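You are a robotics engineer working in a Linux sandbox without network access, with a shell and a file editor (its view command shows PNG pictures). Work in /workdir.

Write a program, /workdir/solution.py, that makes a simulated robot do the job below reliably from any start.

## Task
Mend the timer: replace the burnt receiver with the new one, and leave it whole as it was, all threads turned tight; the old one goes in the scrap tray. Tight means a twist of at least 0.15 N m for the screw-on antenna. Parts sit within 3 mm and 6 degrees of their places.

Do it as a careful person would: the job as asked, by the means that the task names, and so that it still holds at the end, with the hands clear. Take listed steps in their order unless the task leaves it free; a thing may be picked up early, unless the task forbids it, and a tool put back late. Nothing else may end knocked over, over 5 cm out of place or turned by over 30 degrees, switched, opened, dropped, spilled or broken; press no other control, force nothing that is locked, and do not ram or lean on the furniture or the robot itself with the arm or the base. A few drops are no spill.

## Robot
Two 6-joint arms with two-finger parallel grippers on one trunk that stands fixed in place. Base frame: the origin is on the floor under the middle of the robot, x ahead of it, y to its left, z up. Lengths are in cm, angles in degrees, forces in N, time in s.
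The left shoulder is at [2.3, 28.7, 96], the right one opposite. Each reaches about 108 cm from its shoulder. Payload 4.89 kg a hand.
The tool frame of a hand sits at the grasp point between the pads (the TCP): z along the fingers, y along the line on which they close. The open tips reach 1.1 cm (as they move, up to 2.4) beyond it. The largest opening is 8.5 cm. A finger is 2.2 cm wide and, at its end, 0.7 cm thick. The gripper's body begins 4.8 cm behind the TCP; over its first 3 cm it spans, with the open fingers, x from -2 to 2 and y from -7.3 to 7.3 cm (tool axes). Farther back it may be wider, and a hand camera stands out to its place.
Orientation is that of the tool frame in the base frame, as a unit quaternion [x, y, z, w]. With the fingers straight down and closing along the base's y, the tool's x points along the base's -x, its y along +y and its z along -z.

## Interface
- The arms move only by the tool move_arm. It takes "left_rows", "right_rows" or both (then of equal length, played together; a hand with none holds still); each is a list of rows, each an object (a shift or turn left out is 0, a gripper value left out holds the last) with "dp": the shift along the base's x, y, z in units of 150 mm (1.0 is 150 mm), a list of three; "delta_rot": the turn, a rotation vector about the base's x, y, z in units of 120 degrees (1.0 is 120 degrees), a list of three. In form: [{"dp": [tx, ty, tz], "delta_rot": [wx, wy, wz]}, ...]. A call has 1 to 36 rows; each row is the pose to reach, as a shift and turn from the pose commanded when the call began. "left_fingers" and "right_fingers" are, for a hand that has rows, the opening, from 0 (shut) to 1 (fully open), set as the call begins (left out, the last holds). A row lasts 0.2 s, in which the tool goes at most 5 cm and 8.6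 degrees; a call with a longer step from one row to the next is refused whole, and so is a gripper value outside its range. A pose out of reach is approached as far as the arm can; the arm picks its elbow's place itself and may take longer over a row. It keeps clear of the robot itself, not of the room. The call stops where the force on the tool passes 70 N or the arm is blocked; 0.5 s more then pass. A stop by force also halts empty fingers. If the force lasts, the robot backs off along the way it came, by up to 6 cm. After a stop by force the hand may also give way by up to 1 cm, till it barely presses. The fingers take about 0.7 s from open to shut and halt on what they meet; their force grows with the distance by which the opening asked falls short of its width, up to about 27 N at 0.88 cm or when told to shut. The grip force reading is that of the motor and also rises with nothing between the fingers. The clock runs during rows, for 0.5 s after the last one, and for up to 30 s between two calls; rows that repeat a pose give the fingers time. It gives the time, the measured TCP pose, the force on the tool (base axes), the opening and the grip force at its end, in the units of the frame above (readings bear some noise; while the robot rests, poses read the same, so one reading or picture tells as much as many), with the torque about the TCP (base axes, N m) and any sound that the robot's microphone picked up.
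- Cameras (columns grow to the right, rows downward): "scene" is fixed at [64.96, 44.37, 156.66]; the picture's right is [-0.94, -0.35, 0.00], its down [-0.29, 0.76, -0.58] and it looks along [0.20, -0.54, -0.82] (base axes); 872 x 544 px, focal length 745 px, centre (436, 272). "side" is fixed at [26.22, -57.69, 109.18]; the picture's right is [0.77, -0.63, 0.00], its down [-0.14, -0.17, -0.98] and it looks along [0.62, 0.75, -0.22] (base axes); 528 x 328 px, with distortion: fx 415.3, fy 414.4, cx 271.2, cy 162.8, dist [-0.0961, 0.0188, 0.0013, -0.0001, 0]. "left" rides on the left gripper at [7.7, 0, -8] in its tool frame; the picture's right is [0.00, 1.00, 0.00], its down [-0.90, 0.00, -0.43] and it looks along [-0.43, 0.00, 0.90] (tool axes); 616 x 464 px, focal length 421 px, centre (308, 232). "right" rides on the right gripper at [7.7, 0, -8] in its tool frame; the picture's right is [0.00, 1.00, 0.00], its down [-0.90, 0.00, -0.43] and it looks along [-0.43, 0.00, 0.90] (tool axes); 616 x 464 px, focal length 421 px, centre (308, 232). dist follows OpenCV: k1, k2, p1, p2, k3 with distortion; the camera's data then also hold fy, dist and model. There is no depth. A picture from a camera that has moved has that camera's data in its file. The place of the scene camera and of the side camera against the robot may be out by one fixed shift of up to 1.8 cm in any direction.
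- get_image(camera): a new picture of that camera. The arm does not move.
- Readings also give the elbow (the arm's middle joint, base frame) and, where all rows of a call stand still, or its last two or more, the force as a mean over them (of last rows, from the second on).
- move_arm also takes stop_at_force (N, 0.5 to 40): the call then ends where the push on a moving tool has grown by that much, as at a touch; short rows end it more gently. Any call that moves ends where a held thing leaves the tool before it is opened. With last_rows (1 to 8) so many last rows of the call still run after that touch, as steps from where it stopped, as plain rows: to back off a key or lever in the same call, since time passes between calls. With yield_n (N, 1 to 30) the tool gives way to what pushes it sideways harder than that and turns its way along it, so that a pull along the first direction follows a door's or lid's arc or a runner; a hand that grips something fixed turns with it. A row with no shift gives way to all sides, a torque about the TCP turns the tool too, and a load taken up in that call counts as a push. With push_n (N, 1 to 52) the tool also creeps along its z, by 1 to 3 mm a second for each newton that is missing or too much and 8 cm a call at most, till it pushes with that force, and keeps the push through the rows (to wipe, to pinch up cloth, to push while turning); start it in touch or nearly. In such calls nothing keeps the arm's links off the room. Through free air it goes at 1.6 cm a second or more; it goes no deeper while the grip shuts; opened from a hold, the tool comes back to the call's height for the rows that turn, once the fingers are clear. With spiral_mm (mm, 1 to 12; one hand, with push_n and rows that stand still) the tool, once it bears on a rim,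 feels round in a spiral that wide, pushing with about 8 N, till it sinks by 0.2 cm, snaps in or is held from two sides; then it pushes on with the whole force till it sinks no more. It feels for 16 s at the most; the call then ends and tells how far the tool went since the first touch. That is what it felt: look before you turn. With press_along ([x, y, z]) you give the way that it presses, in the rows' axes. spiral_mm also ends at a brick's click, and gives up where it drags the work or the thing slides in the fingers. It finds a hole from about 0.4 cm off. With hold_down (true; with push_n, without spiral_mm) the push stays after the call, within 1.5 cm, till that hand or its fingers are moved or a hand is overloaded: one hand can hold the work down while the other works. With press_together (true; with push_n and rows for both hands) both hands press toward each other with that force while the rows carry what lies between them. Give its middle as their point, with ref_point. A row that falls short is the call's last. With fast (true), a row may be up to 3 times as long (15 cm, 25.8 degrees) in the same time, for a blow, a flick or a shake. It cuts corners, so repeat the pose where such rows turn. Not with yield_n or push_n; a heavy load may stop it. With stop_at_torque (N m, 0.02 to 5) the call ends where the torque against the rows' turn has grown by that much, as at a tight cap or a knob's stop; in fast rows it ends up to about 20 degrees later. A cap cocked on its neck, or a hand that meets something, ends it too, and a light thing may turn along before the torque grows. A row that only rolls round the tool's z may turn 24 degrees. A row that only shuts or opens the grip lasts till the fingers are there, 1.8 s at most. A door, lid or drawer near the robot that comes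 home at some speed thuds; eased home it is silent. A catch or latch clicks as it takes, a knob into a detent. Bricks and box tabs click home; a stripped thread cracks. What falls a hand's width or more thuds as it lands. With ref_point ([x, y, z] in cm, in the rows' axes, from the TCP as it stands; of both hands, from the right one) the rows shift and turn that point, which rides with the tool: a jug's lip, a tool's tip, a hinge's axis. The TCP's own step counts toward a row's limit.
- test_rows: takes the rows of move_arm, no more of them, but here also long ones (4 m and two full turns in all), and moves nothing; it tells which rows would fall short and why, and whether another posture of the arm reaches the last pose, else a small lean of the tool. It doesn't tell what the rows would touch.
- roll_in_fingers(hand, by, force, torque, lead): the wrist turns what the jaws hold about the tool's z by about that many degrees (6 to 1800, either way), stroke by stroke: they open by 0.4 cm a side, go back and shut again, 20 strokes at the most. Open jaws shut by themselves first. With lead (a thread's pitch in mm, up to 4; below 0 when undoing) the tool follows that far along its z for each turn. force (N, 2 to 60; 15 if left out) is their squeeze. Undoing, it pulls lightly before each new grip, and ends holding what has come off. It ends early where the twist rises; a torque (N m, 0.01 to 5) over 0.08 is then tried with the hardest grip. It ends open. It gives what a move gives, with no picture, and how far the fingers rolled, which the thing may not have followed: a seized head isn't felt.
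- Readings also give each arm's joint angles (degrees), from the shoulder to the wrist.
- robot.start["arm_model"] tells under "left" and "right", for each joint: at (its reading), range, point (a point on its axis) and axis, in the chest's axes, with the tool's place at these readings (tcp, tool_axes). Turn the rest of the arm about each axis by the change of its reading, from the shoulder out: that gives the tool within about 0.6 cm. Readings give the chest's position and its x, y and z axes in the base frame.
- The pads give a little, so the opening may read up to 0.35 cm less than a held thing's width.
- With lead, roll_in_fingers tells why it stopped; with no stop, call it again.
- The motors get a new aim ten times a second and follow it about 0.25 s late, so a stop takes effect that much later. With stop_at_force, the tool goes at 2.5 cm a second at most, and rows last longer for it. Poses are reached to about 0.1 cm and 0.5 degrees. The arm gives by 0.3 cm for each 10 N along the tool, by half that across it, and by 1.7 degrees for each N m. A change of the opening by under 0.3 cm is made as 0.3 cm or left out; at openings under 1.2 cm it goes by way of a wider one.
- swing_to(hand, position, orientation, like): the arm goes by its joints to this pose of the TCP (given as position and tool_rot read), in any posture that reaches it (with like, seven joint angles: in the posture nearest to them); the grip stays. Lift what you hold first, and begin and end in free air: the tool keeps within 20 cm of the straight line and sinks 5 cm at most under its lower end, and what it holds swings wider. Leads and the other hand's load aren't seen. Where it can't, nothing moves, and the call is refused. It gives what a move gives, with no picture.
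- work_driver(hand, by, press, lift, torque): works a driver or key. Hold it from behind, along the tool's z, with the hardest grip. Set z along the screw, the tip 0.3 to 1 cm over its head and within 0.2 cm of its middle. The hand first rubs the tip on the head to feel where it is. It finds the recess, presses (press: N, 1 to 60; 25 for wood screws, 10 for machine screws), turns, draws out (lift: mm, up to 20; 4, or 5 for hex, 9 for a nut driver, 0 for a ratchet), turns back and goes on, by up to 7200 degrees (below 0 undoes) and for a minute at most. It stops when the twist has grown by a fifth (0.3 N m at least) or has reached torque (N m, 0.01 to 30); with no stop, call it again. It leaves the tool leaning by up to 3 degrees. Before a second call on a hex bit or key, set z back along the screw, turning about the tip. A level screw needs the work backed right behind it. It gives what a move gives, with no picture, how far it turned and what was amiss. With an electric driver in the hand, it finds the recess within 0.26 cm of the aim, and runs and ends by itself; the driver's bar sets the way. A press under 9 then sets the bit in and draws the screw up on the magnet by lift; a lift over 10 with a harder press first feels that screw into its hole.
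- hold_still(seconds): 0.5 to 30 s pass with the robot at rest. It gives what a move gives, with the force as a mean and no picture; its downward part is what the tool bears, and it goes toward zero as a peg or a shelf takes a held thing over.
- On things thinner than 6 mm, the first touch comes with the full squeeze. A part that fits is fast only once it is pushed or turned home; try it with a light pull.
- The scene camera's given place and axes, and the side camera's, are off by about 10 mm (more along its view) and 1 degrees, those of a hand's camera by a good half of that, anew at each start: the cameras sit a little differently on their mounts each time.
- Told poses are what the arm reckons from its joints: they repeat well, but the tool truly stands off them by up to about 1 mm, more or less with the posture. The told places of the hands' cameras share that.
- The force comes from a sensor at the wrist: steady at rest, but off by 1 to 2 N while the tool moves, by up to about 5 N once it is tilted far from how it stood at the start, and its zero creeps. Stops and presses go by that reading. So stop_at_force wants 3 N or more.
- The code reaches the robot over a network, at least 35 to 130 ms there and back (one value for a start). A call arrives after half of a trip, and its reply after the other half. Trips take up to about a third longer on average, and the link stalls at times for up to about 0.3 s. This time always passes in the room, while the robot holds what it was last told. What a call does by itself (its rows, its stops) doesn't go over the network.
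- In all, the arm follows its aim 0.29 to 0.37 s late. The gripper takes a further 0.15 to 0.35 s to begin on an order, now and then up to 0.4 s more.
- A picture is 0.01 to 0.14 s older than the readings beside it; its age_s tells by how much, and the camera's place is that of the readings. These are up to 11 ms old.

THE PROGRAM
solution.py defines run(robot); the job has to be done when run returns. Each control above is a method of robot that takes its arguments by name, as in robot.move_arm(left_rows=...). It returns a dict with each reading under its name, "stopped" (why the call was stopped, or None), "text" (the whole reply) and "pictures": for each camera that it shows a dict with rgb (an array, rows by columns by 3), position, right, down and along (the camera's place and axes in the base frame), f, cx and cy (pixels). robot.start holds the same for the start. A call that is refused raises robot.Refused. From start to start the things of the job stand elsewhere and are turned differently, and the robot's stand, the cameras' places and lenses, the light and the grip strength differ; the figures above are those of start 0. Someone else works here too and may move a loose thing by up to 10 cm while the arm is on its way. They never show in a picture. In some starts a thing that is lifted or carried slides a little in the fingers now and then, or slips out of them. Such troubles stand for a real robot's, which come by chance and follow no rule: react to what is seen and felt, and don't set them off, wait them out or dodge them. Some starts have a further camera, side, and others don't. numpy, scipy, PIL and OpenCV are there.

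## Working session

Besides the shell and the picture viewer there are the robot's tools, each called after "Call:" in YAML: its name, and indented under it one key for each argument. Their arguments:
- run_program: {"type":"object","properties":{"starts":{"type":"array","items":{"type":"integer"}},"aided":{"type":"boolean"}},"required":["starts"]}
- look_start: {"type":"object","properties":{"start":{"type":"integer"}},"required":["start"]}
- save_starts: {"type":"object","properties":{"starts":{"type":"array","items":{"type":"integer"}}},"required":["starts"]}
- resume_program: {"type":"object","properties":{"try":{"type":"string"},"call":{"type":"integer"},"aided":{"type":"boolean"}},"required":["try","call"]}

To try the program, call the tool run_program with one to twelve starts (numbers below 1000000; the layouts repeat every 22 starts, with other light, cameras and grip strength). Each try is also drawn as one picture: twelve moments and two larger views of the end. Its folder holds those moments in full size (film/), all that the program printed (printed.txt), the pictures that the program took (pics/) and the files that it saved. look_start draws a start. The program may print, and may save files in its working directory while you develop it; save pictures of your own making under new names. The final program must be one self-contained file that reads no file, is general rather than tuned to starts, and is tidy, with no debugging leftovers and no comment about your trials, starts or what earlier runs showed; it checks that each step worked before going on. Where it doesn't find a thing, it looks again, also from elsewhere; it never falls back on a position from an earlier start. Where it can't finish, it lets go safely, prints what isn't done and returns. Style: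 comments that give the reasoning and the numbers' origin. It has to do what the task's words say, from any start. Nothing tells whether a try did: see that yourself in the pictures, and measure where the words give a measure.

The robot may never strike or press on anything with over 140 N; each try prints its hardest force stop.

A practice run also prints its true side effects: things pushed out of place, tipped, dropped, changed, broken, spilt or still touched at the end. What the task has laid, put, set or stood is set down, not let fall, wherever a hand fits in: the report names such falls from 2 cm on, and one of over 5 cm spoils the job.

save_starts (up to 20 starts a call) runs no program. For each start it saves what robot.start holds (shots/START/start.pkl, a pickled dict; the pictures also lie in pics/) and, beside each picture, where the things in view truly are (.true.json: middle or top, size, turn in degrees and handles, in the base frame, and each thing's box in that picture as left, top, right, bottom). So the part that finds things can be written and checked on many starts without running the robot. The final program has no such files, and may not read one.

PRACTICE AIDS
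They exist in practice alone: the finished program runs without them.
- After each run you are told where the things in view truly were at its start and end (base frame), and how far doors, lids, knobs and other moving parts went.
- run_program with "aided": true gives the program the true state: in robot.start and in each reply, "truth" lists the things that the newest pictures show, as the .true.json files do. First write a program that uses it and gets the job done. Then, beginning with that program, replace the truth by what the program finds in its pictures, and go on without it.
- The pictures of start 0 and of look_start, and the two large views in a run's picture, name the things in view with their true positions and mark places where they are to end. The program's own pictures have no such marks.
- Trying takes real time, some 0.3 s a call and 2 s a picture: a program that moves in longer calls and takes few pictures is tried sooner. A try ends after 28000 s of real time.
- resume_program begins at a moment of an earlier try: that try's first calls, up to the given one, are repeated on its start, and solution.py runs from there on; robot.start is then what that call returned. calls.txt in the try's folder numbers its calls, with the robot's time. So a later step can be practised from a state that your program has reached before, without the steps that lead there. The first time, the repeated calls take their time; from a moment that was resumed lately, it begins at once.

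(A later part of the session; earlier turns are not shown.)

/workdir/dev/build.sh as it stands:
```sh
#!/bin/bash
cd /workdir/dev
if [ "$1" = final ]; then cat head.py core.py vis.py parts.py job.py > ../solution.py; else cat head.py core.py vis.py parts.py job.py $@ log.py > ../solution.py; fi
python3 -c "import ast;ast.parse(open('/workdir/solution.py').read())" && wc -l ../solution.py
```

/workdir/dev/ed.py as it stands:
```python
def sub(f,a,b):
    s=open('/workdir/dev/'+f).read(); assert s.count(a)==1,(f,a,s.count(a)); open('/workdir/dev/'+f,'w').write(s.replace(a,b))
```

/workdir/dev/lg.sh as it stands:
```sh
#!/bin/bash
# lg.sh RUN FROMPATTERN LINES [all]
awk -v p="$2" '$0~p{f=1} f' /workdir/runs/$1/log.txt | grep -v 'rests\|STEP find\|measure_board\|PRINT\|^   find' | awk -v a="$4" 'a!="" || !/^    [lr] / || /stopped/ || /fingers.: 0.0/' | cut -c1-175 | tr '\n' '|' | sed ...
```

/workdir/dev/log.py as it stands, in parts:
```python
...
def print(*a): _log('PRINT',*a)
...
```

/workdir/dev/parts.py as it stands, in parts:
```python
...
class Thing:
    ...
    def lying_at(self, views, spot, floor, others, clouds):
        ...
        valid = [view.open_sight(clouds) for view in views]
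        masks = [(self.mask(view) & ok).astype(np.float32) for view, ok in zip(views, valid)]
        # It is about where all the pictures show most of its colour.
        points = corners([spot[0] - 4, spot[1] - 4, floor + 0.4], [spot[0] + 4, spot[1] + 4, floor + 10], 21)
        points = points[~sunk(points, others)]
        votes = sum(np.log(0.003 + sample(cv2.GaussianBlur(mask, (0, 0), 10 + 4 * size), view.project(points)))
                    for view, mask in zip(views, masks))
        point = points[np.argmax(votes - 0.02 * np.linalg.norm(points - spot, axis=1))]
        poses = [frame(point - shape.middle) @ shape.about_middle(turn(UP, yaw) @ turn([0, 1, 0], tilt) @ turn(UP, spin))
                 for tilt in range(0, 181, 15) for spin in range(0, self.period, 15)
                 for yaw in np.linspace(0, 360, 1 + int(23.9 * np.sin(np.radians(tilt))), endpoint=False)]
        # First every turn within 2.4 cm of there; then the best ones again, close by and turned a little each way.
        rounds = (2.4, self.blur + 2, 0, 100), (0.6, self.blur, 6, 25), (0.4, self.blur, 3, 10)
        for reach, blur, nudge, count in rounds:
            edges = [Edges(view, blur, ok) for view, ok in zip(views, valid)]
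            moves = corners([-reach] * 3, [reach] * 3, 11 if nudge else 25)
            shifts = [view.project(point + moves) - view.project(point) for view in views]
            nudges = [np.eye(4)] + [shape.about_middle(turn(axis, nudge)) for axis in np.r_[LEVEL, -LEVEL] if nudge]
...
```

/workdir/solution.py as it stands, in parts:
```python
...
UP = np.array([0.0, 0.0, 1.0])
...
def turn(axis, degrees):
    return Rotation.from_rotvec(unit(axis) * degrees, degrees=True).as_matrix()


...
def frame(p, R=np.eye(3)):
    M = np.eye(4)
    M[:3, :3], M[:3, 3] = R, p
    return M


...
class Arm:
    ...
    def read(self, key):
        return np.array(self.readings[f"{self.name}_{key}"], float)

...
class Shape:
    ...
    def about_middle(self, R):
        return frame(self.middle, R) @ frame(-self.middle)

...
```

```bash
cd /workdir/dev; python3 - <<'EOF'
from ed import sub
sub('parts.py','''        poses = [frame(point - shape.middle) @ shape.about_middle(turn(UP, yaw) @ turn([0, 1, 0], tilt) @ turn(UP, spin))
''','''        poses = [frame(point, turn(UP, yaw) @ turn([0, 1, 0], tilt) @ turn(UP, spin)) @ frame(-shape.middle)
''')
EOF
./build.sh final; awk 'length>120{print FNR": "length": "$0}' ../solution.py
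python3 - <<'EOF'
# unused / undefined names
import ast,builtins,re
src=open('/workdir/solution.py').read(); T=ast.parse(src)
defs=[n.name for n in ast.walk(T) if isinstance(n,(ast.FunctionDef,ast.ClassDef))]+[t.id for n in T.body if isinstance(n,ast.Assign) for tt in n.targets for t in ast.walk(tt) if isinstance(t,ast.Name)]+[a.asname or a.name for n in T.body if isinstance(n,(ast.Import,ast.ImportFrom)) for a in n.names]
used=[n.id for n in ast.walk(T) if isinstance(n,ast.Name) and isinstance(n.ctx,ast.Load)]+[n.attr for n in ast.walk(T) if isinstance(n,ast.Attribute)]
print('unused',[d for d in set(defs) if d not in used])
import symtable
def walk(t):
    for s in t.get_symbols():
        if s.is_global() and s.is_referenced() and s.get_name() not in defs and not hasattr(builtins,s.get_name()): print('undef',t.get_name(),s.get_name())
    for c in t.get_children(): walk(c)
walk(symtable.symtable(src,'s','exec'))
for f in ast.walk(T):
    if isinstance(f,ast.FunctionDef):
        st={n.id for n in ast.walk(f) if isinstance(n,ast.Name) and isinstance(n.ctx,ast.Store)}|{a.arg for a in f.args.args}
        ld={n.id for n in ast.walk(f) if isinstance(n,ast.Name) and isinstance(n.ctx,ast.Load)}
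        if st-ld-{'_','self'}: print('unused local',f.name,st-ld)
EOF
./build.sh
```

```text
1797 ../solution.py
unused ['run', '__init__']
undef top yaw
undef top tilt
undef top side
undef top width
undef top end
undef top face
undef top grip
1890 ../solution.py
```

Call:
run_program:
  starts: [66,67,68,69,70,71,72,73,74,75,76,77]
  aided: true

```text
start 66: the program ran to its end; ended at 531 s after 261 calls; force stops 0; side effects: none; picture: runs/028_start66/film.png
truly, at the start (base frame, cm): timer cover middle [82.5, 0.0, 78.0], turned -90.0 degrees; receiver middle [74.1, 18.4, 76.7], turned -75.0 degrees; screw-on antenna middle [82.5, 0.0, 82.6], turned -90.0 degrees; scrap tray top [82.0, -19.0, 74.4], turned -90.0 degrees; scrap tray middle [82.0, -19.0, 75.2], turned -90.0 degrees; card holder middle [74.1, 18.4, 74.7], turned -75.0 degrees
truly, at the end (base frame, cm): timer cover middle [71.5, 0.0, 76.6], turned -90.0 degrees; receiver middle [82.5, 5.8, 78.1], turned -90.0 degrees; receiver middle [82.5, 2.6, 78.1], turned -90.0 degrees; receiver middle [74.8, 19.2, 76.8], turned -78.0 degrees; receiver middle [82.5, -5.7, 78.1], turned -91.0 degrees; screw-on antenna middle [84.4, 16.9, 76.0], turned 12.0 degrees; burnt receiver middle [81.9, -19.0, 75.9], turned -90.0 degrees; scrap tray top [82.0, -19.0, 74.4], turned -90.0 degrees; card holder middle [75.2, 18.2, 74.7], turned -76.0 degrees; knurled nut middle [72.0, 42.7, 74.6], turned -90.0 degrees; contact board middle [80.5, 45.5, 74.8], turned -96.0 degrees; knurled nut middle [72.0, 48.3, 74.6], turned -90.0 degrees; cell spacer middle [91.0, 45.5, 74.6], turned -86.0 degrees; lap timer leaflet middle [108.8, 6.0, 87.3], turned -97.0 degrees; scrap tray middle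 [82.0, -19.0, 75.2], turned -90.0 degrees
['burnt_out Astray the burnt receiver slipped out share 0.89', 'new_in Astray the new receiver slipped out share 0.96', 'new_in Astray the fingers did not get round the new receiver share 0.80', 'track Astray the new receiver is not where it was share 0.32', 'track Astray the new receiver is not where it was share 0.39', 'new_in Astray the fingers did not get round the new receiver share 0.70', 'new_in Astray the fingers did not get round the new receiver share 0.73', 'find Failed the new receiver was not found share 0.29'] ['Stopped, since the new receiver was not found. Not don']

start 67: the program ran to its end; ended at 425 s after 229 calls; force stops 0; side effects: none; picture: runs/028_start67/film.png
truly, at the start (base frame, cm): timer cover middle [77.5, 0.0, 78.0], turned -90.0 degrees; receiver middle [74.6, 16.3, 76.7], turned -80.0 degrees; screw-on antenna middle [77.5, 0.0, 82.6], turned -90.0 degrees; scrap tray top [83.1, -14.0, 74.4], turned 170.0 degrees; card holder middle [74.6, 16.3, 74.7], turned -80.0 degrees
truly, at the end (base frame, cm): timer cover middle [77.5, 0.0, 78.0], turned -90.0 degrees; receiver middle [77.5, -2.6, 78.1], turned -90.0 degrees; screw-on antenna middle [77.5, 0.0, 82.6], turned -7.0 degrees; burnt receiver middle [82.3, -14.0, 74.8], turned -97.0 degrees; scrap tray top [83.1, -14.0, 74.4], turned 170.0 degrees; knurled nut middle [67.0, 42.7, 74.6], turned -90.0 degrees; knurled nut middle [67.0, 48.3, 74.6], turned -90.0 degrees; contact board middle [75.5, 45.5, 74.8], turned -96.0 degrees; card holder middle [74.6, 16.3, 74.7], turned -80.0 degrees
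[] ['The timer is mended.']

start 68: the program ran to its end; ended at 427 s after 226 calls; force stops 0; side effects: none; picture: runs/028_start68/film.png
truly, at the start (base frame, cm): timer cover middle [87.5, -5.0, 78.0], turned -90.0 degrees; receiver middle [79.9, 8.9, 76.7], turned -95.0 degrees; screw-on antenna middle [87.5, -5.0, 82.6], turned -90.0 degrees; scrap tray top [87.0, -24.0, 74.4], turned -90.0 degrees; card holder middle [79.9, 8.9, 74.7], turned -95.0 degrees; knurled nut middle [77.0, 37.7, 74.6], turned -90.0 degrees; scrap tray middle [87.0, -24.0, 75.2], turned -90.0 degrees
truly, at the end (base frame, cm): timer cover middle [87.6, -5.0, 78.0], turned -90.0 degrees; receiver middle [87.5, 0.8, 78.1], turned -90.0 degrees; receiver middle [87.5, -2.4, 78.1], turned -90.0 degrees; receiver middle [87.5, -7.6, 78.1], turned -90.0 degrees; receiver middle [87.5, -10.8, 78.1], turned -90.0 degrees; screw-on antenna middle [87.5, -5.0, 82.6], turned -48.0 degrees; burnt receiver middle [86.9, -22.7, 74.8], turned -90.0 degrees; scrap tray top [87.0, -24.0, 74.4], turned -90.0 degrees; knurled nut middle [77.0, 37.7, 74.6], turned -90.0 degrees; knurled nut middle [77.0, 43.3, 74.6], turned -90.0 degrees; contact board middle [85.5, 40.5, 74.8], turned -96.0 degrees
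[] ['The timer is mended.']

start 69: the program ran to its end; ended at 433 s after 227 calls; force stops 0; side effects: none; picture: runs/028_start69/film.png
truly, at the start (base frame, cm): timer cover middle [82.5, 10.0, 78.0], turned -90.0 degrees; receiver middle [82.4, 26.2, 76.7], turned -94.0 degrees; screw-on antenna middle [82.5, 10.0, 82.6], turned -90.0 degrees; scrap tray top [78.3, -4.8, 74.4], turned 158.0 degrees; scrap tray middle [78.3, -4.8, 75.2], turned 158.0 degrees; knurled nut middle [72.0, 52.7, 74.6], turned -90.0 degrees
truly, at the end (base frame, cm): timer cover middle [82.6, 10.0, 78.0], turned -90.0 degrees; receiver middle [82.5, 7.4, 78.1], turned -90.0 degrees; screw-on antenna middle [82.5, 10.0, 82.6], turned -21.0 degrees; burnt receiver middle [77.5, -6.3, 74.8], turned -109.0 degrees; scrap tray top [78.3, -4.8, 74.4], turned 158.0 degrees; card holder middle [82.4, 26.2, 74.7], turned -94.0 degrees
[] ['The timer is mended.']

start 70: the program ran to its end; ended at 452 s after 239 calls; force stops 0; side effects: none; picture: runs/028_start70/film.png
truly, at the start (base frame, cm): timer cover middle [87.5, 5.0, 78.0], turned -90.0 degrees; receiver middle [76.0, 24.9, 76.7], turned -78.0 degrees; screw-on antenna middle [87.5, 5.0, 82.6], turned -90.0 degrees; scrap tray top [87.0, -14.0, 74.4], turned -90.0 degrees; card holder middle [76.0, 24.9, 74.7], turned -78.0 degrees; scrap tray middle [87.0, -14.0, 75.2], turned -90.0 degrees
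truly, at the end (base frame, cm): timer cover middle [87.5, 4.9, 78.0], turned -90.0 degrees; receiver middle [87.5, 2.4, 78.1], turned -90.0 degrees; screw-on antenna middle [87.5, 5.0, 82.6], turned -16.0 degrees; burnt receiver middle [86.5, -14.7, 74.8], turned -117.0 degrees; scrap tray top [87.0, -14.0, 74.4], turned -90.0 degrees; card holder middle [76.0, 24.9, 74.7], turned -78.0 degrees
[] ['The timer is mended.']

start 71: the program ran to its end; ended at 524 s after 267 calls; force stops 1, the hardest at 70 N; side effects: none; picture: runs/028_start71/film.png
truly, at the start (base frame, cm): timer cover middle [77.5, 0.0, 78.0], turned -90.0 degrees; receiver middle [64.7, 12.8, 76.7], turned -60.0 degrees; screw-on antenna middle [77.5, 0.0, 82.6], turned -90.0 degrees; scrap tray top [77.0, -19.0, 74.4], turned -90.0 degrees; card holder middle [64.7, 12.8, 74.7], turned -60.0 degrees; scrap tray middle [77.0, -19.0, 75.2], turned -90.0 degrees
truly, at the end (base frame, cm): timer cover middle [77.5, 0.0, 78.0], turned -90.0 degrees; receiver middle [77.5, -2.6, 78.1], turned -90.0 degrees; screw-on antenna middle [77.5, 0.0, 82.6], turned -10.0 degrees; burnt receiver middle [76.9, -18.9, 74.8], turned -70.0 degrees; scrap tray top [77.0, -19.0, 74.4], turned -90.0 degrees; scrap tray middle [77.0, -19.0, 75.2], turned -90.0 degrees; card holder middle [64.7, 12.8, 74.7], turned -60.0 degrees; contact board middle [75.5, 45.5, 74.8], turned -96.0 degrees
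['track Astray the scrap tray is not where it was share 0.52', 'inspect Astray the left arm was stopped on its way share 0.00'] ['The timer is mended.']

start 72: the program ran to its end; ended at 442 s after 229 calls; force stops 0; side effects: none; picture: runs/028_start72/film.png
truly, at the start (base frame, cm): timer cover middle [82.5, 5.0, 78.0], turned -90.0 degrees; receiver middle [69.9, 23.9, 76.7], turned -111.0 degrees; screw-on antenna middle [82.5, 5.0, 82.6], turned -90.0 degrees; scrap tray top [82.0, -14.0, 74.4], turned -90.0 degrees; scrap tray middle [82.0, -14.0, 75.2], turned -90.0 degrees; card holder middle [69.9, 23.9, 74.7], turned -111.0 degrees
truly, at the end (base frame, cm): timer cover middle [82.5, 5.0, 78.0], turned -90.0 degrees; receiver middle [82.5, 2.4, 78.2], turned -89.0 degrees; screw-on antenna middle [82.5, 5.0, 82.6], turned -19.0 degrees; burnt receiver middle [82.6, -12.8, 74.8], turned -117.0 degrees; scrap tray top [82.0, -14.0, 74.4], turned -90.0 degrees; card holder middle [69.9, 23.9, 74.7], turned -111.0 degrees; knurled nut middle [72.0, 47.7, 74.6], turned -90.0 degrees; knurled nut middle [72.0, 53.3, 74.6], turned -90.0 degrees; scrap tray middle [82.0, -14.0, 75.2], turned -90.0 degrees
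[] ['The timer is mended.']

start 73: the program ran to its end; ended at 472 s after 241 calls; force stops 0; side effects: none; picture: runs/028_start73/film.png
truly, at the start (base frame, cm): timer cover middle [82.5, 5.0, 78.0], turned -90.0 degrees; receiver middle [89.6, 24.5, 76.7], turned -53.0 degrees; screw-on antenna middle [82.5, 5.0, 82.6], turned -90.0 degrees; scrap tray top [72.8, 12.1, 74.4], turned -176.0 degrees; knurled nut middle [72.0, 47.7, 74.6], turned -90.0 degrees; scrap tray middle [72.8, 12.1, 75.2], turned -176.0 degrees
truly, at the end (base frame, cm): timer cover middle [82.5, 5.0, 78.0], turned -90.0 degrees; receiver middle [82.5, 2.4, 78.1], turned -90.0 degrees; screw-on antenna middle [82.5, 5.0, 82.6], turned -16.0 degrees; burnt receiver middle [73.4, 12.0, 74.8], turned -57.0 degrees; scrap tray top [72.8, 12.1, 74.4], turned -176.0 degrees; knurled nut middle [72.0, 47.7, 74.6], turned -90.0 degrees; knurled nut middle [72.0, 53.3, 74.6], turned -90.0 degrees; scrap tray middle [72.8, 12.1, 75.2], turned -176.0 degrees
[] ['The timer is mended.']

start 74: the program ran to its end; ended at 431 s after 226 calls; force stops 0; side effects: none; picture: runs/028_start74/film.png
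truly, at the start (base frame, cm): timer cover middle [87.5, 0.0, 78.0], turned -90.0 degrees; receiver middle [93.3, 15.3, 76.7], turned -115.0 degrees; screw-on antenna middle [87.5, 0.0, 82.6], turned -90.0 degrees; scrap tray top [87.0, -19.0, 74.4], turned -90.0 degrees; knurled nut middle [77.0, 42.7, 74.6], turned -90.0 degrees; card holder middle [93.3, 15.3, 74.7], turned -115.0 degrees; knurled nut middle [77.0, 48.3, 74.6], turned -90.0 degrees
truly, at the end (base frame, cm): timer cover middle [87.4, -0.1, 78.0], turned -90.0 degrees; receiver middle [87.5, -2.6, 78.1], turned -90.0 degrees; screw-on antenna middle [87.5, 0.0, 82.6], turned -15.0 degrees; burnt receiver middle [86.9, -19.8, 74.8], turned -92.0 degrees; scrap tray top [87.0, -19.0, 74.4], turned -90.0 degrees; knurled nut middle [77.0, 48.3, 74.6], turned -90.0 degrees; contact board middle [85.5, 45.5, 74.8], turned -96.0 degrees
[] ['The timer is mended.']

start 75: the program ran to its end; ended at 433 s after 229 calls; force stops 0; side effects: none; picture: runs/028_start75/film.png
truly, at the start (base frame, cm): timer cover middle [77.5, 5.0, 78.0], turned -90.0 degrees; receiver middle [66.1, 20.5, 76.7], turned -106.0 degrees; screw-on antenna middle [77.5, 5.0, 82.6], turned -90.0 degrees; scrap tray top [77.0, -14.0, 74.4], turned -90.0 degrees; card holder middle [66.1, 20.5, 74.7], turned -106.0 degrees; scrap tray middle [77.0, -14.0, 75.2], turned -90.0 degrees
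truly, at the end (base frame, cm): timer cover middle [77.5, 4.9, 78.0], turned -90.0 degrees; receiver middle [77.5, 2.4, 78.1], turned -90.0 degrees; screw-on antenna middle [77.5, 5.0, 82.6], turned -16.0 degrees; burnt receiver middle [76.4, -14.9, 74.8], turned -117.0 degrees; scrap tray top [77.0, -14.0, 74.4], turned -90.0 degrees; card holder middle [66.1, 20.5, 74.7], turned -106.0 degrees; knurled nut middle [67.0, 47.7, 74.6], turned -90.0 degrees; knurled nut middle [67.0, 53.3, 74.6], turned -90.0 degrees; contact board middle [75.5, 50.5, 74.8], turned -96.0 degrees
[] ['The timer is mended.']

start 76: the program ran to its end; ended at 427 s after 228 calls; force stops 0; side effects: none; picture: runs/028_start76/film.png
truly, at the start (base frame, cm): timer cover middle [82.5, 0.0, 78.0], turned -90.0 degrees; receiver middle [70.0, 20.0, 76.7], turned -110.0 degrees; screw-on antenna middle [82.5, 0.0, 82.6], turned -90.0 degrees; scrap tray top [82.2, -14.7, 74.4], turned 12.0 degrees; card holder middle [70.0, 20.0, 74.7], turned -110.0 degrees; knurled nut middle [72.0, 42.7, 74.6], turned -90.0 degrees; knurled nut middle [72.0, 48.3, 74.6], turned -90.0 degrees; contact board middle [80.5, 45.5, 74.8], turned -96.0 degrees; cell spacer middle [91.0, 45.5, 74.6], turned -86.0 degrees
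truly, at the end (base frame, cm): timer cover middle [82.5, -0.1, 78.0], turned -90.0 degrees; receiver middle [82.5, -2.6, 78.1], turned -90.0 degrees; screw-on antenna middle [82.5, 0.0, 82.6], turned -15.0 degrees; burnt receiver middle [81.8, -14.0, 74.8], turned -77.0 degrees; scrap tray top [82.2, -14.7, 74.4], turned 12.0 degrees; knurled nut middle [72.0, 42.7, 74.6], turned -90.0 degrees; card holder middle [70.0, 20.0, 74.7], turned -110.0 degrees; knurled nut middle [72.0, 48.3, 74.6], turned -90.0 degrees; contact board middle [80.5, 45.5, 74.8], turned -96.0 degrees
[] ['The timer is mended.']

start 77: the program ran to its end; ended at 423 s after 226 calls; force stops 0; side effects: none; picture: runs/028_start77/film.png
truly, at the start (base frame, cm): timer cover middle [87.5, -5.0, 78.0], turned -90.0 degrees; receiver middle [78.0, 0.9, 76.7], turned -101.0 degrees; screw-on antenna middle [87.5, -5.0, 82.6], turned -90.0 degrees; scrap tray top [87.0, -24.0, 74.4], turned -90.0 degrees
truly, at the end (base frame, cm): timer cover middle [87.5, -5.0, 78.0], turned -90.0 degrees; receiver middle [87.5, 0.8, 78.1], turned -90.0 degrees; receiver middle [87.5, -2.4, 78.1], turned -90.0 degrees; receiver middle [87.5, -7.6, 78.1], turned -90.0 degrees; receiver middle [87.5, -10.8, 78.1], turned -90.0 degrees; screw-on antenna middle [87.5, -5.0, 82.6], turned -103.0 degrees; burnt receiver middle [87.0, -24.8, 74.8], turned -91.0 degrees; scrap tray top [87.0, -24.0, 74.4], turned -90.0 degrees; knurled nut middle [77.0, 37.7, 74.6], turned -90.0 degrees; knurled nut middle [77.0, 43.3, 74.6], turned -90.0 degrees
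[] ['The timer is mended.']
```

```bash
cd /workdir/dev; awk '/STEP burnt_out/{f=1} f' ../runs/028_start71/log.txt | cut -c1-260 | head -50
```

```text
STEP burnt_out [] snap 4 call 99
STEP find ['scrap tray'] snap 4 call 99
    r #100 t188.8 n7 {'ight_fingers': 1.0} p[ 77.81 -19.69  97.04] e[-0.02 -0.05  0.01] F[0.4 0.1 0. ] Mz-0.01 w8.52  
   pic 19
    r #102 t190.7 n6 {'ight_fingers': 1.0} p[ 77.65 -19.33  91.59] e[0.01 0.01 0.  ] F[ 0.  -0.3  0.1] Mz0.0 w8.52  
   pic 20
   inspect scrap tray spot [ 77.   -19.04  75.75] -> share 1.00 at [ 77.06 -18.99  75.58] z [0. 0. 1.] share 1.00 0.2s
   find scrap tray at [ 77.06 -18.99  75.45] yaw -0.0 tilt 0.0 ERR [0.06 0.01 0.25] dyaw -0.0 truetilt 0 share 1.00 0.2s
    r #104 t193.3 n8  p[ 51.94 -33.65  99.13] e[-0.05 -0.04 -0.05] F[ 0.2 -0.7  0.5] Mz0.0 w8.52  
    l #105 t196.6 n13 {'left_fingers': 0.17} p[75.35 -2.6  85.53] e[-0.14 -0.05 -0.06] F[ 0.1 -0.2  0.9] Mz0.02 w1.41  
   pic 21
   measure_board [77.49 -0.02 74.06] -0.14 share 0.90 0.0s
   track burnt receiver at [77.48 -2.62 78.16] yaw -0.1 tilt 0.0 ERR [-0.02 -0.02  0.06] dyaw -0.1 truetilt 0 share 0.90 0.0s
    l #107 t197.8 n2  p[75.34 -2.58 84.02] e[-0.07  0.04  0.01] F[ 0.  -0.5  0.7] Mz0.05 w1.41  
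   pic 22
   measure_board [77.49 -0.03 74.06] -0.24 share 0.88 0.0s
   track burnt receiver at [77.48 -2.63 78.16] yaw -0.2 tilt 0.0 ERR [-0.02 -0.03  0.06] dyaw -0.2 truetilt 0 share 0.88 0.0s
    l #109 t200.2 n6 {'top_at_force': 5} p[76.75 -2.64 80.65] e[-0.07  0.02 -0.01] F[-0.1 -0.4  0.9] Mz0.05 w1.41  
   pic 23
   measure_board [77.5  -0.02 74.07] -0.35 share 0.76 0.0s
   track burnt receiver at [77.49 -2.62 78.17] yaw -0.4 tilt 0.0 ERR [-0.01 -0.02  0.07] dyaw -0.4 truetilt 0 share 0.76 0.0s
    l #111 t201.8 n1 {'left_fingers': 0.0} p[76.74 -2.63 80.65] e[-0.08  0.03 -0.01] F[-0.  -0.2  0.9] Mz0.06 w0.81  
   take left hold [0.24 0.   2.58] grip [  0. -22.   0.] 1.45 share 0.00 0.0s
    l #112 t203.3 n4 {'top_at_force': 30} p[76.77 -2.65 82.28] e[-0.05  0.01  0.02] F[ 0.2 -0.4  0.2] Mz0.04 w0.81  pop
    l #113 t206.2 n11  p[ 76.31 -18.56  89.4 ] e[-0.11  0.06 -0.03] F[ 0.  -0.2 -0.2] Mz0.01 w0.81  
   pic 24
   track scrap tray at [ 76.81 -19.05  75.44] yaw -0.2 tilt 0.0 ERR [-0.19 -0.05  0.24] dyaw -0.2 truetilt 0 share 0.52 0.0s
    l #115 t207.8 n3  p[ 76.12 -18.7   84.5 ] e[-0.05 -0.02 -0.02] F[ 0.3 -0.5 -0.1] Mz0.01 w0.81  
   pic 25
   measure_hold hold [0.2  0.01 2.51] burnt receiver at [ 76.78 -19.07  82.1 ] yaw -30.2 tilt 0.1 ERR [-0.02 -0.07  0.1 ] dyaw -0.2 truetilt 0 share 0.70 0.1s
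    l #117 t211.3 n14 {'top_at_force': 3.5} p[ 76.12 -18.71  78.82] e[-0.04 -0.03  1.08] F[-0.2 -0.6  1.2] Mz0.05 w0.81 stopped in row 14 (left hand): the force on the tool changed by as much as was asked; the commanded pose now l 
    l #118 t212.6 n1 {'left_fingers': 0.31} p[ 76.12 -18.71  78.81] e[ 0.    0.   -0.01] F[-0.1 -0.7  0.4] Mz0.05 w2.55  
    l #119 t214.4 n6  p[ 74.15 -17.58  84.4 ] e[-0.02  0.01  0.02] F[ 0.2 -0.5 -0.3] Mz0.0 w2.55  
    l #120 t215.3 n1  p[ 74.14 -17.58  85.53] e[-0.03  0.01 -0.06] F[ 0.  -0.4 -0.1] Mz0.04 w2.55  
    l #121 t217.2 n6 {'left_fingers': 1.0} p[ 77.33 -16.35  86.88] e[-0.06  0.05 -0.03] F[-0.5 -0.4 -0.1] Mz-0.02 w8.52  
   pic 26
  !! track Astray the scrap tray is not where it was share 0.52
PRINT Again, since the scrap tray is not where it was.
STEP burnt_out [] snap 5 call 122
STEP find ['scrap tray'] snap 5 call 122
    l #123 t221.2 n15  p[ 51.9   33.64 103.29] e[-0.11  0.05  0.  ] F[-0.3  0.  -0.1] Mz-0.01 w8.52  
    r #124 t223.6 n9 {'ight_fingers': 1.0} p[ 77.78 -19.7   96.95] e[-0.02 -0.02 -0.08] F[ 0.1 -0.6  0. ] Mz-0.02 w8.52  
   pic 27
    r #126 t225.6 n6 {'ight_fingers': 1.0} p[ 77.66 -19.28  91.59] e[-0.04  0.08  0.  ] F[ 0.3 -0.6  0.5] Mz0.0 w8.52  
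   pic 28
   inspect scrap tray spot [ 77.05 -19.06  75.75] -> share 1.00 at [ 77.06 -18.97  75.58] z [0. 0. 1.] share 1.00 0.2s
   find scrap tray at [ 77.06 -18.97  75.45] yaw -0.1 tilt 0.0 ERR [0.06 0.03 0.25] dyaw -0.1 truetilt 0 share 1.00 0.2s
STEP find ['burnt receiver'] snap 5 call 127
    r #128 t227.7 n6 {'ight_fingers': 1.0} p[ 78.02 -19.63  97.01] e[-0.03 -0.01 -0.02] F[ 0.4 -0.2 -0.3] Mz-0.02 w8.52  
   pic 29
```

```bash
cd /workdir/dev; ./lg.sh 028_start66 "STEP burnt_out" 110 | cut -c1-180
```

```text
STEP burnt_out [] snap 4 call 98 [19] [20]
   inspect scrap tray spot [ 81.9  -18.94  75.45] -> share 0.88 at [ 81.97 -18.95  75.28] z [0. 0. 1.] share 0.88 0.2s [21]
   track burnt receiver at [82.51 -2.51 78.06] yaw -0.2 tilt 0.0 ERR [ 0.01  0.09 -0.04] dyaw -0.2 truetilt 0 share 0.89 0.0s [22]
   track burnt receiver at [82.53 -2.52 78.06] yaw -0.4 tilt 0.0 ERR [ 0.03  0.08 -0.04] dyaw -0.4 truetilt 0 share 0.75 0.0s
    l #108 t201.2 n1 {'left_fingers': 0.0} p[81.86 -2.54 80.58] e[-0.01  0.04 -0.04] F[ 0.2 -0.9 -0.8] Mz0.02 w0.81  
   take left hold [0.32 0.   2.58] grip [  0. -22.   0.] 1.45 share 0.00 0.0s
    l #110 t204.9 n11  p[ 81.54 -15.17  89.07] e[ 0.15  3.44 -0.08] F[-0.2 -1.  -0.4] Mz0.02 w0.0 stopped in row 9 (left hand): the held thing left the tool; the commanded pos
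  !! burnt_out Astray the burnt receiver slipped out share 0.89
STEP burnt_out [] snap 5 call 110 [23] [24]
   inspect scrap tray spot [ 81.91 -18.97  75.45] -> share 0.89 at [ 81.98 -18.94  75.28] z [0. 0. 1.] share 0.89 0.2s [25] [26] [27] [28]
   inspect burnt receiver spot [ 78.23 -10.25  75.45] -> share 0.72 at [ 78.7  -10.3   75.45] z [-1.    0.06  0.  ] share 0.72 17.5s [29]
   track burnt receiver at [ 78.71 -10.31  75.45] yaw -121.0 tilt 89.8 ERR [ 0.01  0.09 -0.05] dyaw -28.0 truetilt 90 share 0.86 0.0s [30]
   track burnt receiver at [ 78.71 -10.36  75.45] yaw -121.1 tilt 89.8 ERR [ 0.01  0.04 -0.05] dyaw -28.1 truetilt 90 share 0.85 0.0s [31]
   track burnt receiver at [ 78.72 -10.34  75.45] yaw -120.7 tilt 89.8 ERR [ 0.02  0.06 -0.05] dyaw -27.7 truetilt 90 share 0.73 0.0s
    r #130 t249.6 n1 {'ight_fingers': 0.0} p[ 78.83 -10.34  77.3 ] e[-0.05  0.02  0.03] F[-0.  -0.5  0.2] Mz-0.03 w0.81  
   take right hold [-0.62  0.    1.75] grip [ 150.    0. -100.] 1.45 share 0.00 0.0s [32]
   track scrap tray at [ 81.95 -18.97  75.14] yaw -0.0 tilt 0.0 ERR [-0.05  0.03 -0.06] dyaw -0.0 truetilt 0 share 1.00 0.0s [33]
   measure_hold hold [-0.62  0.02  1.78] burnt receiver at [ 81.9  -18.88  81.33] yaw 97.5 tilt 90.0 ERR [ 0.    0.02 -0.07] dyaw 7.5 truetilt 91 share 0.76 0.1s
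    r #136 t258.7 n14 {'top_at_force': 3.5} p[ 81.98 -18.98  77.69] e[-0.07  0.01  1.18] F[-0.3 -0.6  1. ] Mz-0.05 w0.81 stopped in row 14 (right hand): the force on the tool  [34]
   track scrap tray at [ 81.94 -18.95  75.16] yaw -0.1 tilt 0.0 ERR [-0.06  0.05 -0.04] dyaw -0.1 truetilt 0 share 1.00 0.0s
STEP new_in [] snap 6 call 141 [35]
   track holder at [74.06 18.45 74.69] yaw 15.0 tilt 0.0 ERR [-0.04  0.05 -0.01] dyaw -0.0 truetilt 0 share 0.96 0.0s [36]
   track holder at [74.   18.46 74.68] yaw 15.2 tilt 0.0 ERR [-0.1   0.06 -0.02] dyaw 0.2 truetilt 0 share 0.96 0.0s
   track new receiver at [74.   18.46 76.63] yaw 15.2 tilt 0.0 ERR [-0.1   0.06 -0.07] dyaw 0.2 truetilt 0 share 0.96 0.0s [37]
   track holder at [74.04 18.43 74.66] yaw 15.2 tilt 0.0 ERR [-0.06  0.03 -0.04] dyaw 0.2 truetilt 0 share 0.96 0.0s
   track new receiver at [74.04 18.43 76.61] yaw 15.2 tilt 0.0 ERR [-0.06  0.03 -0.09] dyaw 0.2 truetilt 0 share 0.96 0.0s [38]
   track holder at [74.05 18.45 74.67] yaw 15.1 tilt 0.0 ERR [-0.05  0.05 -0.03] dyaw 0.1 truetilt 0 share 0.93 0.0s
   track new receiver at [74.05 18.45 76.62] yaw 15.1 tilt 0.0 ERR [-0.05  0.05 -0.08] dyaw 0.1 truetilt 0 share 0.93 0.0s
    r #152 t283.7 n1 {'ight_fingers': 0.0} p[73.28 18.25 79.16] e[-0.05  0.01  0.01] F[-0.   0.6  0.3] Mz-0.02 w0.81  
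   take right hold [ 0.21 -0.    2.66] grip [  0. -22.   0.] 1.45 share 0.00 0.0s
    r #154 t286.7 n14  p[74.   16.46 89.03] e[-7.66 19.   -0.07] F[0.  0.9 0. ] Mz-0.03 w0.0 stopped in row 5 (right hand): the held thing left the tool; the commanded pose is
  !! new_in Astray the new receiver slipped out share 0.96
STEP new_in [] snap 7 call 154 [39] [40] [41] [42]
   inspect new receiver spot [73.04 18.29 75.45] -> share 0.72 at [73.4  19.3  76.84] z [-0.37  0.41  0.83] share 0.72 16.6s [43]
   track new receiver at [73.29 19.32 76.84] yaw 23.0 tilt 33.8 ERR [-0.11  0.12 -0.06] dyaw 8.0 truetilt 34 share 0.80 0.0s [44]
   track new receiver at [73.33 19.26 76.84] yaw 22.6 tilt 33.8 ERR [-0.07  0.06 -0.06] dyaw 7.6 truetilt 34 share 0.73 0.0s
    r #169 t327.2 n9 {'top_at_force': 5} p[70.05 18.95 80.44] e[-2.79 -4.65  2.6 ] F[-0.3  2.9  1.9] Mz-0.28 w1.47 stopped in row 6 (right hand): the force on the tool changed [45]
   track new receiver at [73.43 19.28 76.84] yaw 21.4 tilt 33.8 ERR [-0.07 -0.02  0.04] dyaw 7.4 truetilt 35 share 0.58 0.0s
  !! new_in Astray the fingers did not get round the new receiver share 0.80
STEP new_in [] snap 8 call 171 [46] [47] [48] [49]
   inspect new receiver spot [73.43 19.28 75.45] -> share 0.72 at [73.47 19.33 76.87] z [-0.35  0.41  0.84] share 0.72 14.7s [50]
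   track new receiver at [73.28 19.35 76.86] yaw 23.7 tilt 32.7 ERR [-0.22  0.15 -0.04] dyaw 8.7 truetilt 34 share 0.58 0.0s [51]
  !! track Astray the new receiver is not where it was share 0.32
STEP new_in [] snap 9 call 186 [52] [53] [54] [55]
   inspect new receiver spot [73.28 19.35 75.45] -> share 0.71 at [73.54 19.37 76.84] z [-0.35  0.43  0.83] share 0.71 15.6s [56]
   track new receiver at [73.34 19.35 76.84] yaw 22.2 tilt 33.8 ERR [-0.16  0.05 -0.06] dyaw 7.2 truetilt 34 share 0.71 0.0s [57]
  !! track Astray the new receiver is not where it was share 0.39
STEP new_in [] snap 10 call 201 [58] [59] [60] [61]
   inspect new receiver spot [73.34 19.35 75.45] -> share 0.70 at [73.53 19.37 76.81] z [-0.34  0.43  0.84] share 0.70 14.4s [62]
   track new receiver at [73.43 19.37 76.81] yaw 22.8 tilt 33.1 ERR [-0.07  0.07 -0.09] dyaw 7.8 truetilt 34 share 0.63 0.0s [63]
   track new receiver at [73.43 19.34 76.81] yaw 22.6 tilt 33.1 ERR [-0.07  0.04  0.01] dyaw 7.6 truetilt 35 share 0.52 0.0s
    r #217 t444.8 n5 {'top_at_force': 5} p[69.27 20.14 78.26] e[-2.29  0.23 -2.52] F[ 0.7  2.  -0.8] Mz-0.25 w1.47 stopped in row 2 (right hand): the force on the tool changed [64]
   track new receiver at [74.17 18.91 76.81] yaw 21.0 tilt 33.1 ERR [-0.33  0.01  0.01] dyaw 6.0 truetilt 34 share 0.44 0.0s
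  !! new_in Astray the fingers did not get round the new receiver share 0.70
STEP new_in [] snap 11 call 219 [65] [66] [67] [68]
   inspect new receiver spot [73.37 18.52 75.45] -> share 0.73 at [74.54 19.03 76.76] z [-0.27  0.48  0.84] share 0.73 18.5s [69]
   track new receiver at [74.38 18.99 76.76] yaw 19.2 tilt 33.3 ERR [-0.12  0.09 -0.04] dyaw 4.2 truetilt 34 share 0.72 0.0s [70]
   track new receiver at [74.5  19.   76.76] yaw 19.1 tilt 33.3 ERR [-0.    0.1  -0.04] dyaw 4.1 truetilt 34 share 0.70 0.0s
    r #235 t491.0 n13 {'top_at_force': 5} p[71.43 17.88 80.23] e[-4.16 -9.2   3.26] F[ 0.2  2.1 -1.2] Mz-0.18 w1.47 stopped in row 9 (right hand): the force on the tool change [71]
   track new receiver at [74.71 19.2  76.76] yaw 18.8 tilt 33.3 ERR [-0.09  0.   -0.04] dyaw 6.8 truetilt 35 share 0.43 0.0s
  !! new_in Astray the fingers did not get round the new receiver share 0.73
STEP new_in [] snap 12 call 237 [72] [73] [74] [75]
   inspect new receiver spot [74.71 19.2  75.45] -> share 0.00 at [71.95 22.45 75.69] z [-0.05  0.79  0.61] share 0.29 15.1s [76] [77] [78] [79] [80] [81]
  !! find Failed the new receiver was not found share 0.29
STEP leave [] snap 12 call 260
```

```bash
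cd /workdir/dev; awk '/STEP find .*burnt/{f=1} f' ../runs/028_start71/log.txt | cut -c1-330 | head -24; echo; awk '/STEP new_in .. snap 7/{f=1} f' ../runs/028_start66/log.txt | grep -v "^   pic" | cut -c1-200 | head -24; cat data.py; python3 data.py 028_start71 3 0.7 24 26 29
```

```text
STEP find ['burnt receiver'] snap 5 call 127
    r #128 t227.7 n6 {'ight_fingers': 1.0} p[ 78.02 -19.63  97.01] e[-0.03 -0.01 -0.02] F[ 0.4 -0.2 -0.3] Mz-0.02 w8.52  
   pic 29
    r #130 t230.3 n9 {'ight_fingers': 1.0} p[ 77.13 -19.48  87.42] e[-0.04 -0.04  0.04] F[ 0.  -0.4  1.4] Mz0.0 w8.52  
   pic 30
    r #132 t232.9 n9 {'ight_fingers': 1.0} p[ 81.82 -18.67  86.56] e[0.02 0.05 0.  ] F[ 0.4 -0.3 -0.2] Mz-0.03 w8.52  
   pic 31
    r #134 t235.5 n9 {'ight_fingers': 1.0} p[ 76.3  -17.61  87.43] e[-0.03 -0.01  0.05] F[ 0.2 -1.5  0.6] Mz0.02 w8.52  
   pic 32
   inspect burnt receiver spot [ 77.53 -18.17  75.75] -> share 0.61 at [ 76.97 -18.86  75.17] z [0.48 0.88 0.  ] share 0.61 15.2s
    r #136 t254.6 n16 {'ight_fingers': 1.0} p[77.36 -3.94 87.4 ] e[-0.04 -0.01  0.02] F[-1.  -1.8  1.3] Mz0.0 w8.52  
   pic 33
    r #138 t257.2 n9 {'ight_fingers': 1.0} p[81.06 -3.78 86.88] e[-0.06 -0.06  0.01] F[ 0.9 -0.5 -0.2] Mz-0.01 w8.52  
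   pic 34
    r #140 t259.8 n9 {'ight_fingers': 1.0} p[76.59 -2.09 87.4 ] e[0.03 0.   0.02] F[ 0.  -1.2  0.3] Mz0.02 w8.52  
   pic 35
   inspect burnt receiver spot [77.76 -2.66 75.75] -> share 0.00 at [75.15  1.61 75.94] z [ 0.21 -0.44 -0.88] share 0.69 16.6s
    r #142 t279.2 n11  p[ 51.91 -33.58  99.08] e[-0.08  0.03 -0.1 ] F[ 0.1 -0.6 -0.1] Mz-0.01 w8.52  
    l #143 t282.6 n14 {'left_fingers': 1.0} p[89.17  5.23 87.52] e[-1.2   0.95  0.7 ] F[-0.5 -0.2  1.8] Mz-0.02 w8.52 stopped in row 14 (left hand): the force on the tool passed its limit at 70 N (the readings are from after the 
  !! inspect Astray the left arm was stopped on its way share 0.00
PRINT Again, since the left arm was stopped on its way.
STEP burnt_out [] snap 6 call 143
STEP find ['scrap tray'] snap 6 call 143
    l #144 t286.7 n13  p[ 52.16  33.54 103.23] e[ 0.15 -0.05 -0.06] F[ 0.  -0.3  0.2] Mz0.0 w8.52  

STEP new_in [] snap 7 call 154
STEP find ['new receiver'] snap 7 call 154
    r #155 t290.2 n14  p[ 51.95 -33.65  99.84] e[-0.04 -0.04  0.01] F[-0.1  0.7 -0.2] Mz-0.01 w0.0  
    l #156 t292.8 n9 {'left_fingers': 1.0} p[75.59 16.67 96.55] e[-0.09 -0.05 -0.03] F[-0.1  0.2 -0.9] Mz0.01 w8.51  
    l #158 t295.4 n9 {'left_fingers': 1.0} p[72.26 17.33 86.95] e[-0.01 -0.04  0.01] F[-0.3 -0.6 -0.6] Mz0.0 w8.51  
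    l #160 t298.0 n9 {'left_fingers': 1.0} p[77.16 18.31 86.14] e[-0.09  0.02  0.01] F[-0.2  0.2 -0.3] Mz0.02 w8.51  
    l #162 t300.6 n9 {'left_fingers': 1.0} p[72.17 19.2  86.99] e[-0.11 -0.    0.05] F[ 0.6 -1.  -0.6] Mz0.0 w8.51  
   inspect new receiver spot [73.04 18.29 75.45] -> share 0.72 at [73.4  19.3  76.84] z [-0.37  0.41  0.83] share 0.72 16.6s
   find new receiver at [73.4  19.3  76.84] yaw 22.0 tilt 33.8 ERR [-0.    0.1  -0.06] dyaw 7.0 truetilt 34 share 0.72 16.6s
    l #164 t319.5 n8  p[ 51.95  33.59 105.96] e[-0.06 -0.    0.05] F[ 0.2 -1.  -0.2] Mz-0.01 w8.51  
    r #165 t323.4 n16 {'ight_fingers': 0.17} p[68.17 17.47 86.1 ] e[-1.17 -3.48  0.88] F[-0.3  2.2 -0.7] Mz-0.19 w1.47  
   track new receiver at [73.29 19.32 76.84] yaw 23.0 tilt 33.8 ERR [-0.11  0.12 -0.06] dyaw 8.0 truetilt 34 share 0.80 0.0s
    r #167 t324.8 n3  p[68.08 17.31 82.15] e[-1.12 -3.59  0.92] F[-0.2  2.2 -0.5] Mz-0.2 w1.47  
   track new receiver at [73.33 19.26 76.84] yaw 22.6 tilt 33.8 ERR [-0.07  0.06 -0.06] dyaw 7.6 truetilt 34 share 0.73 0.0s
    r #169 t327.2 n9 {'top_at_force': 5} p[70.05 18.95 80.44] e[-2.79 -4.65  2.6 ] F[-0.3  2.9  1.9] Mz-0.28 w1.47 stopped in row 6 (right hand): the force on the tool changed by as much as was asked;
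   track new receiver at [73.43 19.28 76.84] yaw 21.4 tilt 33.8 ERR [-0.07 -0.02  0.04] dyaw 7.4 truetilt 35 share 0.58 0.0s
    r #171 t328.9 n4  p[67.73 19.68 82.77] e[ 0.11 -0.12 -0.19] F[ 0.3  2.2 -1.3] Mz-0.23 w1.47  
  !! new_in Astray the fingers did not get round the new receiver share 0.80
PRINT Again, since the fingers did not get round the new receiver.
STEP new_in [] snap 8 call 171
STEP find ['new receiver'] snap 8 call 171
    r #172 t329.8 n1  p[67.73 19.67 82.77] e[ 0.11 -0.13 -2.47] F[ 0.2  2.3 -1.2] Mz-0.23 w1.47  
    r #173 t333.4 n15  p[ 52.1  -33.7   97.32] e[ 0.11 -0.09 -2.51] F[ 0.1  0.7 -0.6] Mz0.0 w1.47  
    l #174 t335.9 n9 {'left_fingers': 1.0} p[74.25 19.28 96.52] e[-0.09 -0.04 -0.06] F[ 0.1  0.4 -0.8] Mz0.03 w8.51  
import pickle, cv2, numpy as np
def load(run):
    R=pickle.load(open(f'/workdir/runs/{run}/rec.pkl','rb'))
    for r in R: r['pic']['rgb']=cv2.imdecode(r['pic']['rgb'],1)
    return R
def sheet(ims,cols,scale=1.,out='/tmp/a.png',labels=None):
    ims=[cv2.resize(np.ascontiguousarray(i),None,fx=scale,fy=scale,interpolation=cv2.INTER_CUBIC if scale>1 else cv2.INTER_AREA) for i in ims]
    ims=[np.dstack([i]*3) if i.ndim==2 else i for i in ims]
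    h=max(i.shape[0] for i in ims); w=max(i.shape[1] for i in ims)
    W=np.zeros((h*((len(ims)+cols-1)//cols),w*cols,3),np.uint8)
    for k,i in enumerate(ims):
        i=i.copy()
        if labels: cv2.putText(i,str(labels[k]),(3,14),0,.5,(255,255,0),1)
        W[(k//cols)*h:(k//cols)*h+i.shape[0],(k%cols)*w:(k%cols)*w+i.shape[1]]=i
    cv2.imwrite(out,W[...,::-1])
if __name__=='__main__':
    import sys
    R=load(sys.argv[1]); ks=[int(k) for k in sys.argv[4:]]
    sheet([R[k]['pic']['rgb'] for k in ks],int(sys.argv[2]),float(sys.argv[3]),labels=[f"{k} {R[k]['tag']}" for k in ks])
```

View /tmp/a.png

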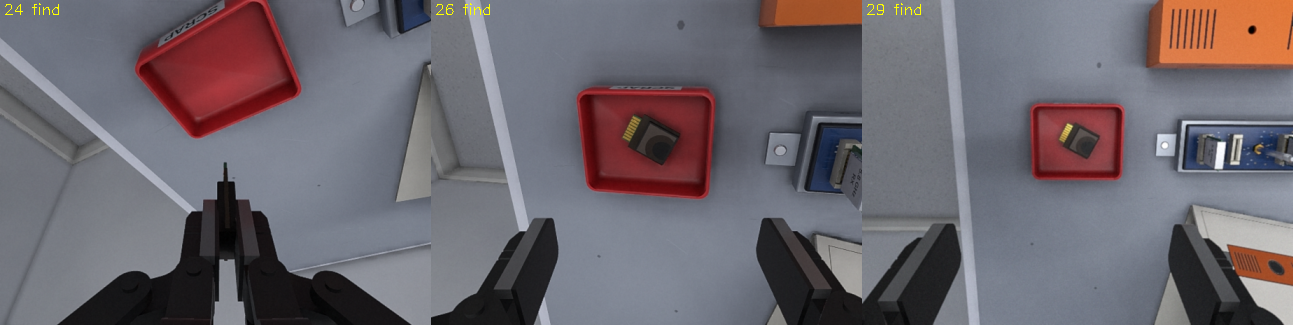

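```bash
cd /workdir/dev; grep "#143 " ../runs/028_start71/log.txt; grep -n "survey" ../runs/028_start71/log.txt | cut -c1-160; awk '/#143 /{f=1} f' ../runs/028_start71/log.txt | grep -v "^    [lr] \|^   pic" | cut -c1-150 | head -14; ls ../runs/028_start71/film | head -30; ls ../runs/028_start71
```

```text
    l #143 t282.6 n14 {'left_fingers': 1.0} p[89.17  5.23 87.52] e[-1.2   0.95  0.7 ] F[-0.5 -0.2  1.8] Mz-0.02 w8.52 stopped in row 14 (left hand): the force on the tool passed its limit at 70 N (the readings are from after the 
13:   survey left 5 timer [77.5  -0.04 74.05] -0.07 mount [-0.48  0.1  -0.89] share 0.99 0.8s
25:   survey right 5 timer [77.51  0.03 74.25] -0.11 mount [ 0.4   0.06 -0.43] share 0.99 0.7s
  !! inspect Astray the left arm was stopped on its way share 0.00
PRINT Again, since the left arm was stopped on its way.
STEP burnt_out [] snap 6 call 143
STEP find ['scrap tray'] snap 6 call 143
   inspect scrap tray spot [ 77.04 -19.05  75.75] -> share 1.00 at [ 77.11 -18.98  75.58] z [0. 0. 1.] share 1.00 0.1s
   find scrap tray at [ 77.11 -18.98  75.45] yaw -0.1 tilt 0.0 ERR [0.11 0.02 0.25] dyaw -0.1 truetilt 0 share 1.00 0.2s
STEP find ['burnt receiver'] snap 6 call 148
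   inspect burnt receiver spot [ 76.91 -19.01  75.75] -> share 0.64 at [ 76.9  -18.84  74.93] z [ 0.49  0.87 -0.08] share 0.64 14.9s
   find burnt receiver at [ 76.9  -18.84  74.93] yaw -29.0 tilt 94.4 ERR [-0.    0.06  0.13] dyaw 41.0 truetilt 90 share 0.64 15.0s
STEP new_in [] snap 7 call 156
   track holder at [64.69 12.75 75.  ] yaw 29.6 tilt 0.0 ERR [-0.01 -0.05  0.3 ] dyaw -0.4 truetilt 0 share 0.76 0.0s
   track holder at [64.75 12.82 74.99] yaw 29.5 tilt 0.0 ERR [0.05 0.02 0.29] dyaw -0.5 truetilt 0 share 1.00 0.0s
   track new receiver at [64.75 12.82 76.94] yaw 29.5 tilt 0.0 ERR [0.05 0.02 0.24] dyaw -0.5 truetilt 0 share 1.00 0.0s
   track holder at [64.72 12.83 74.98] yaw 29.5 tilt 0.0 ERR [0.02 0.03 0.28] dyaw -0.5 truetilt 0 share 0.95 0.0s
00_0s.png
01_24s.png
02_55s.png
03_79s.png
04_102s.png
05_130s.png
06_155s.png
07_197s.png
08_255s.png
09_338s.png
10_429s.png
11_524s.png
calls.txt
film
film.png
log.txt
pics
printed.txt
rec.pkl
snap.pkl
solution.py
```

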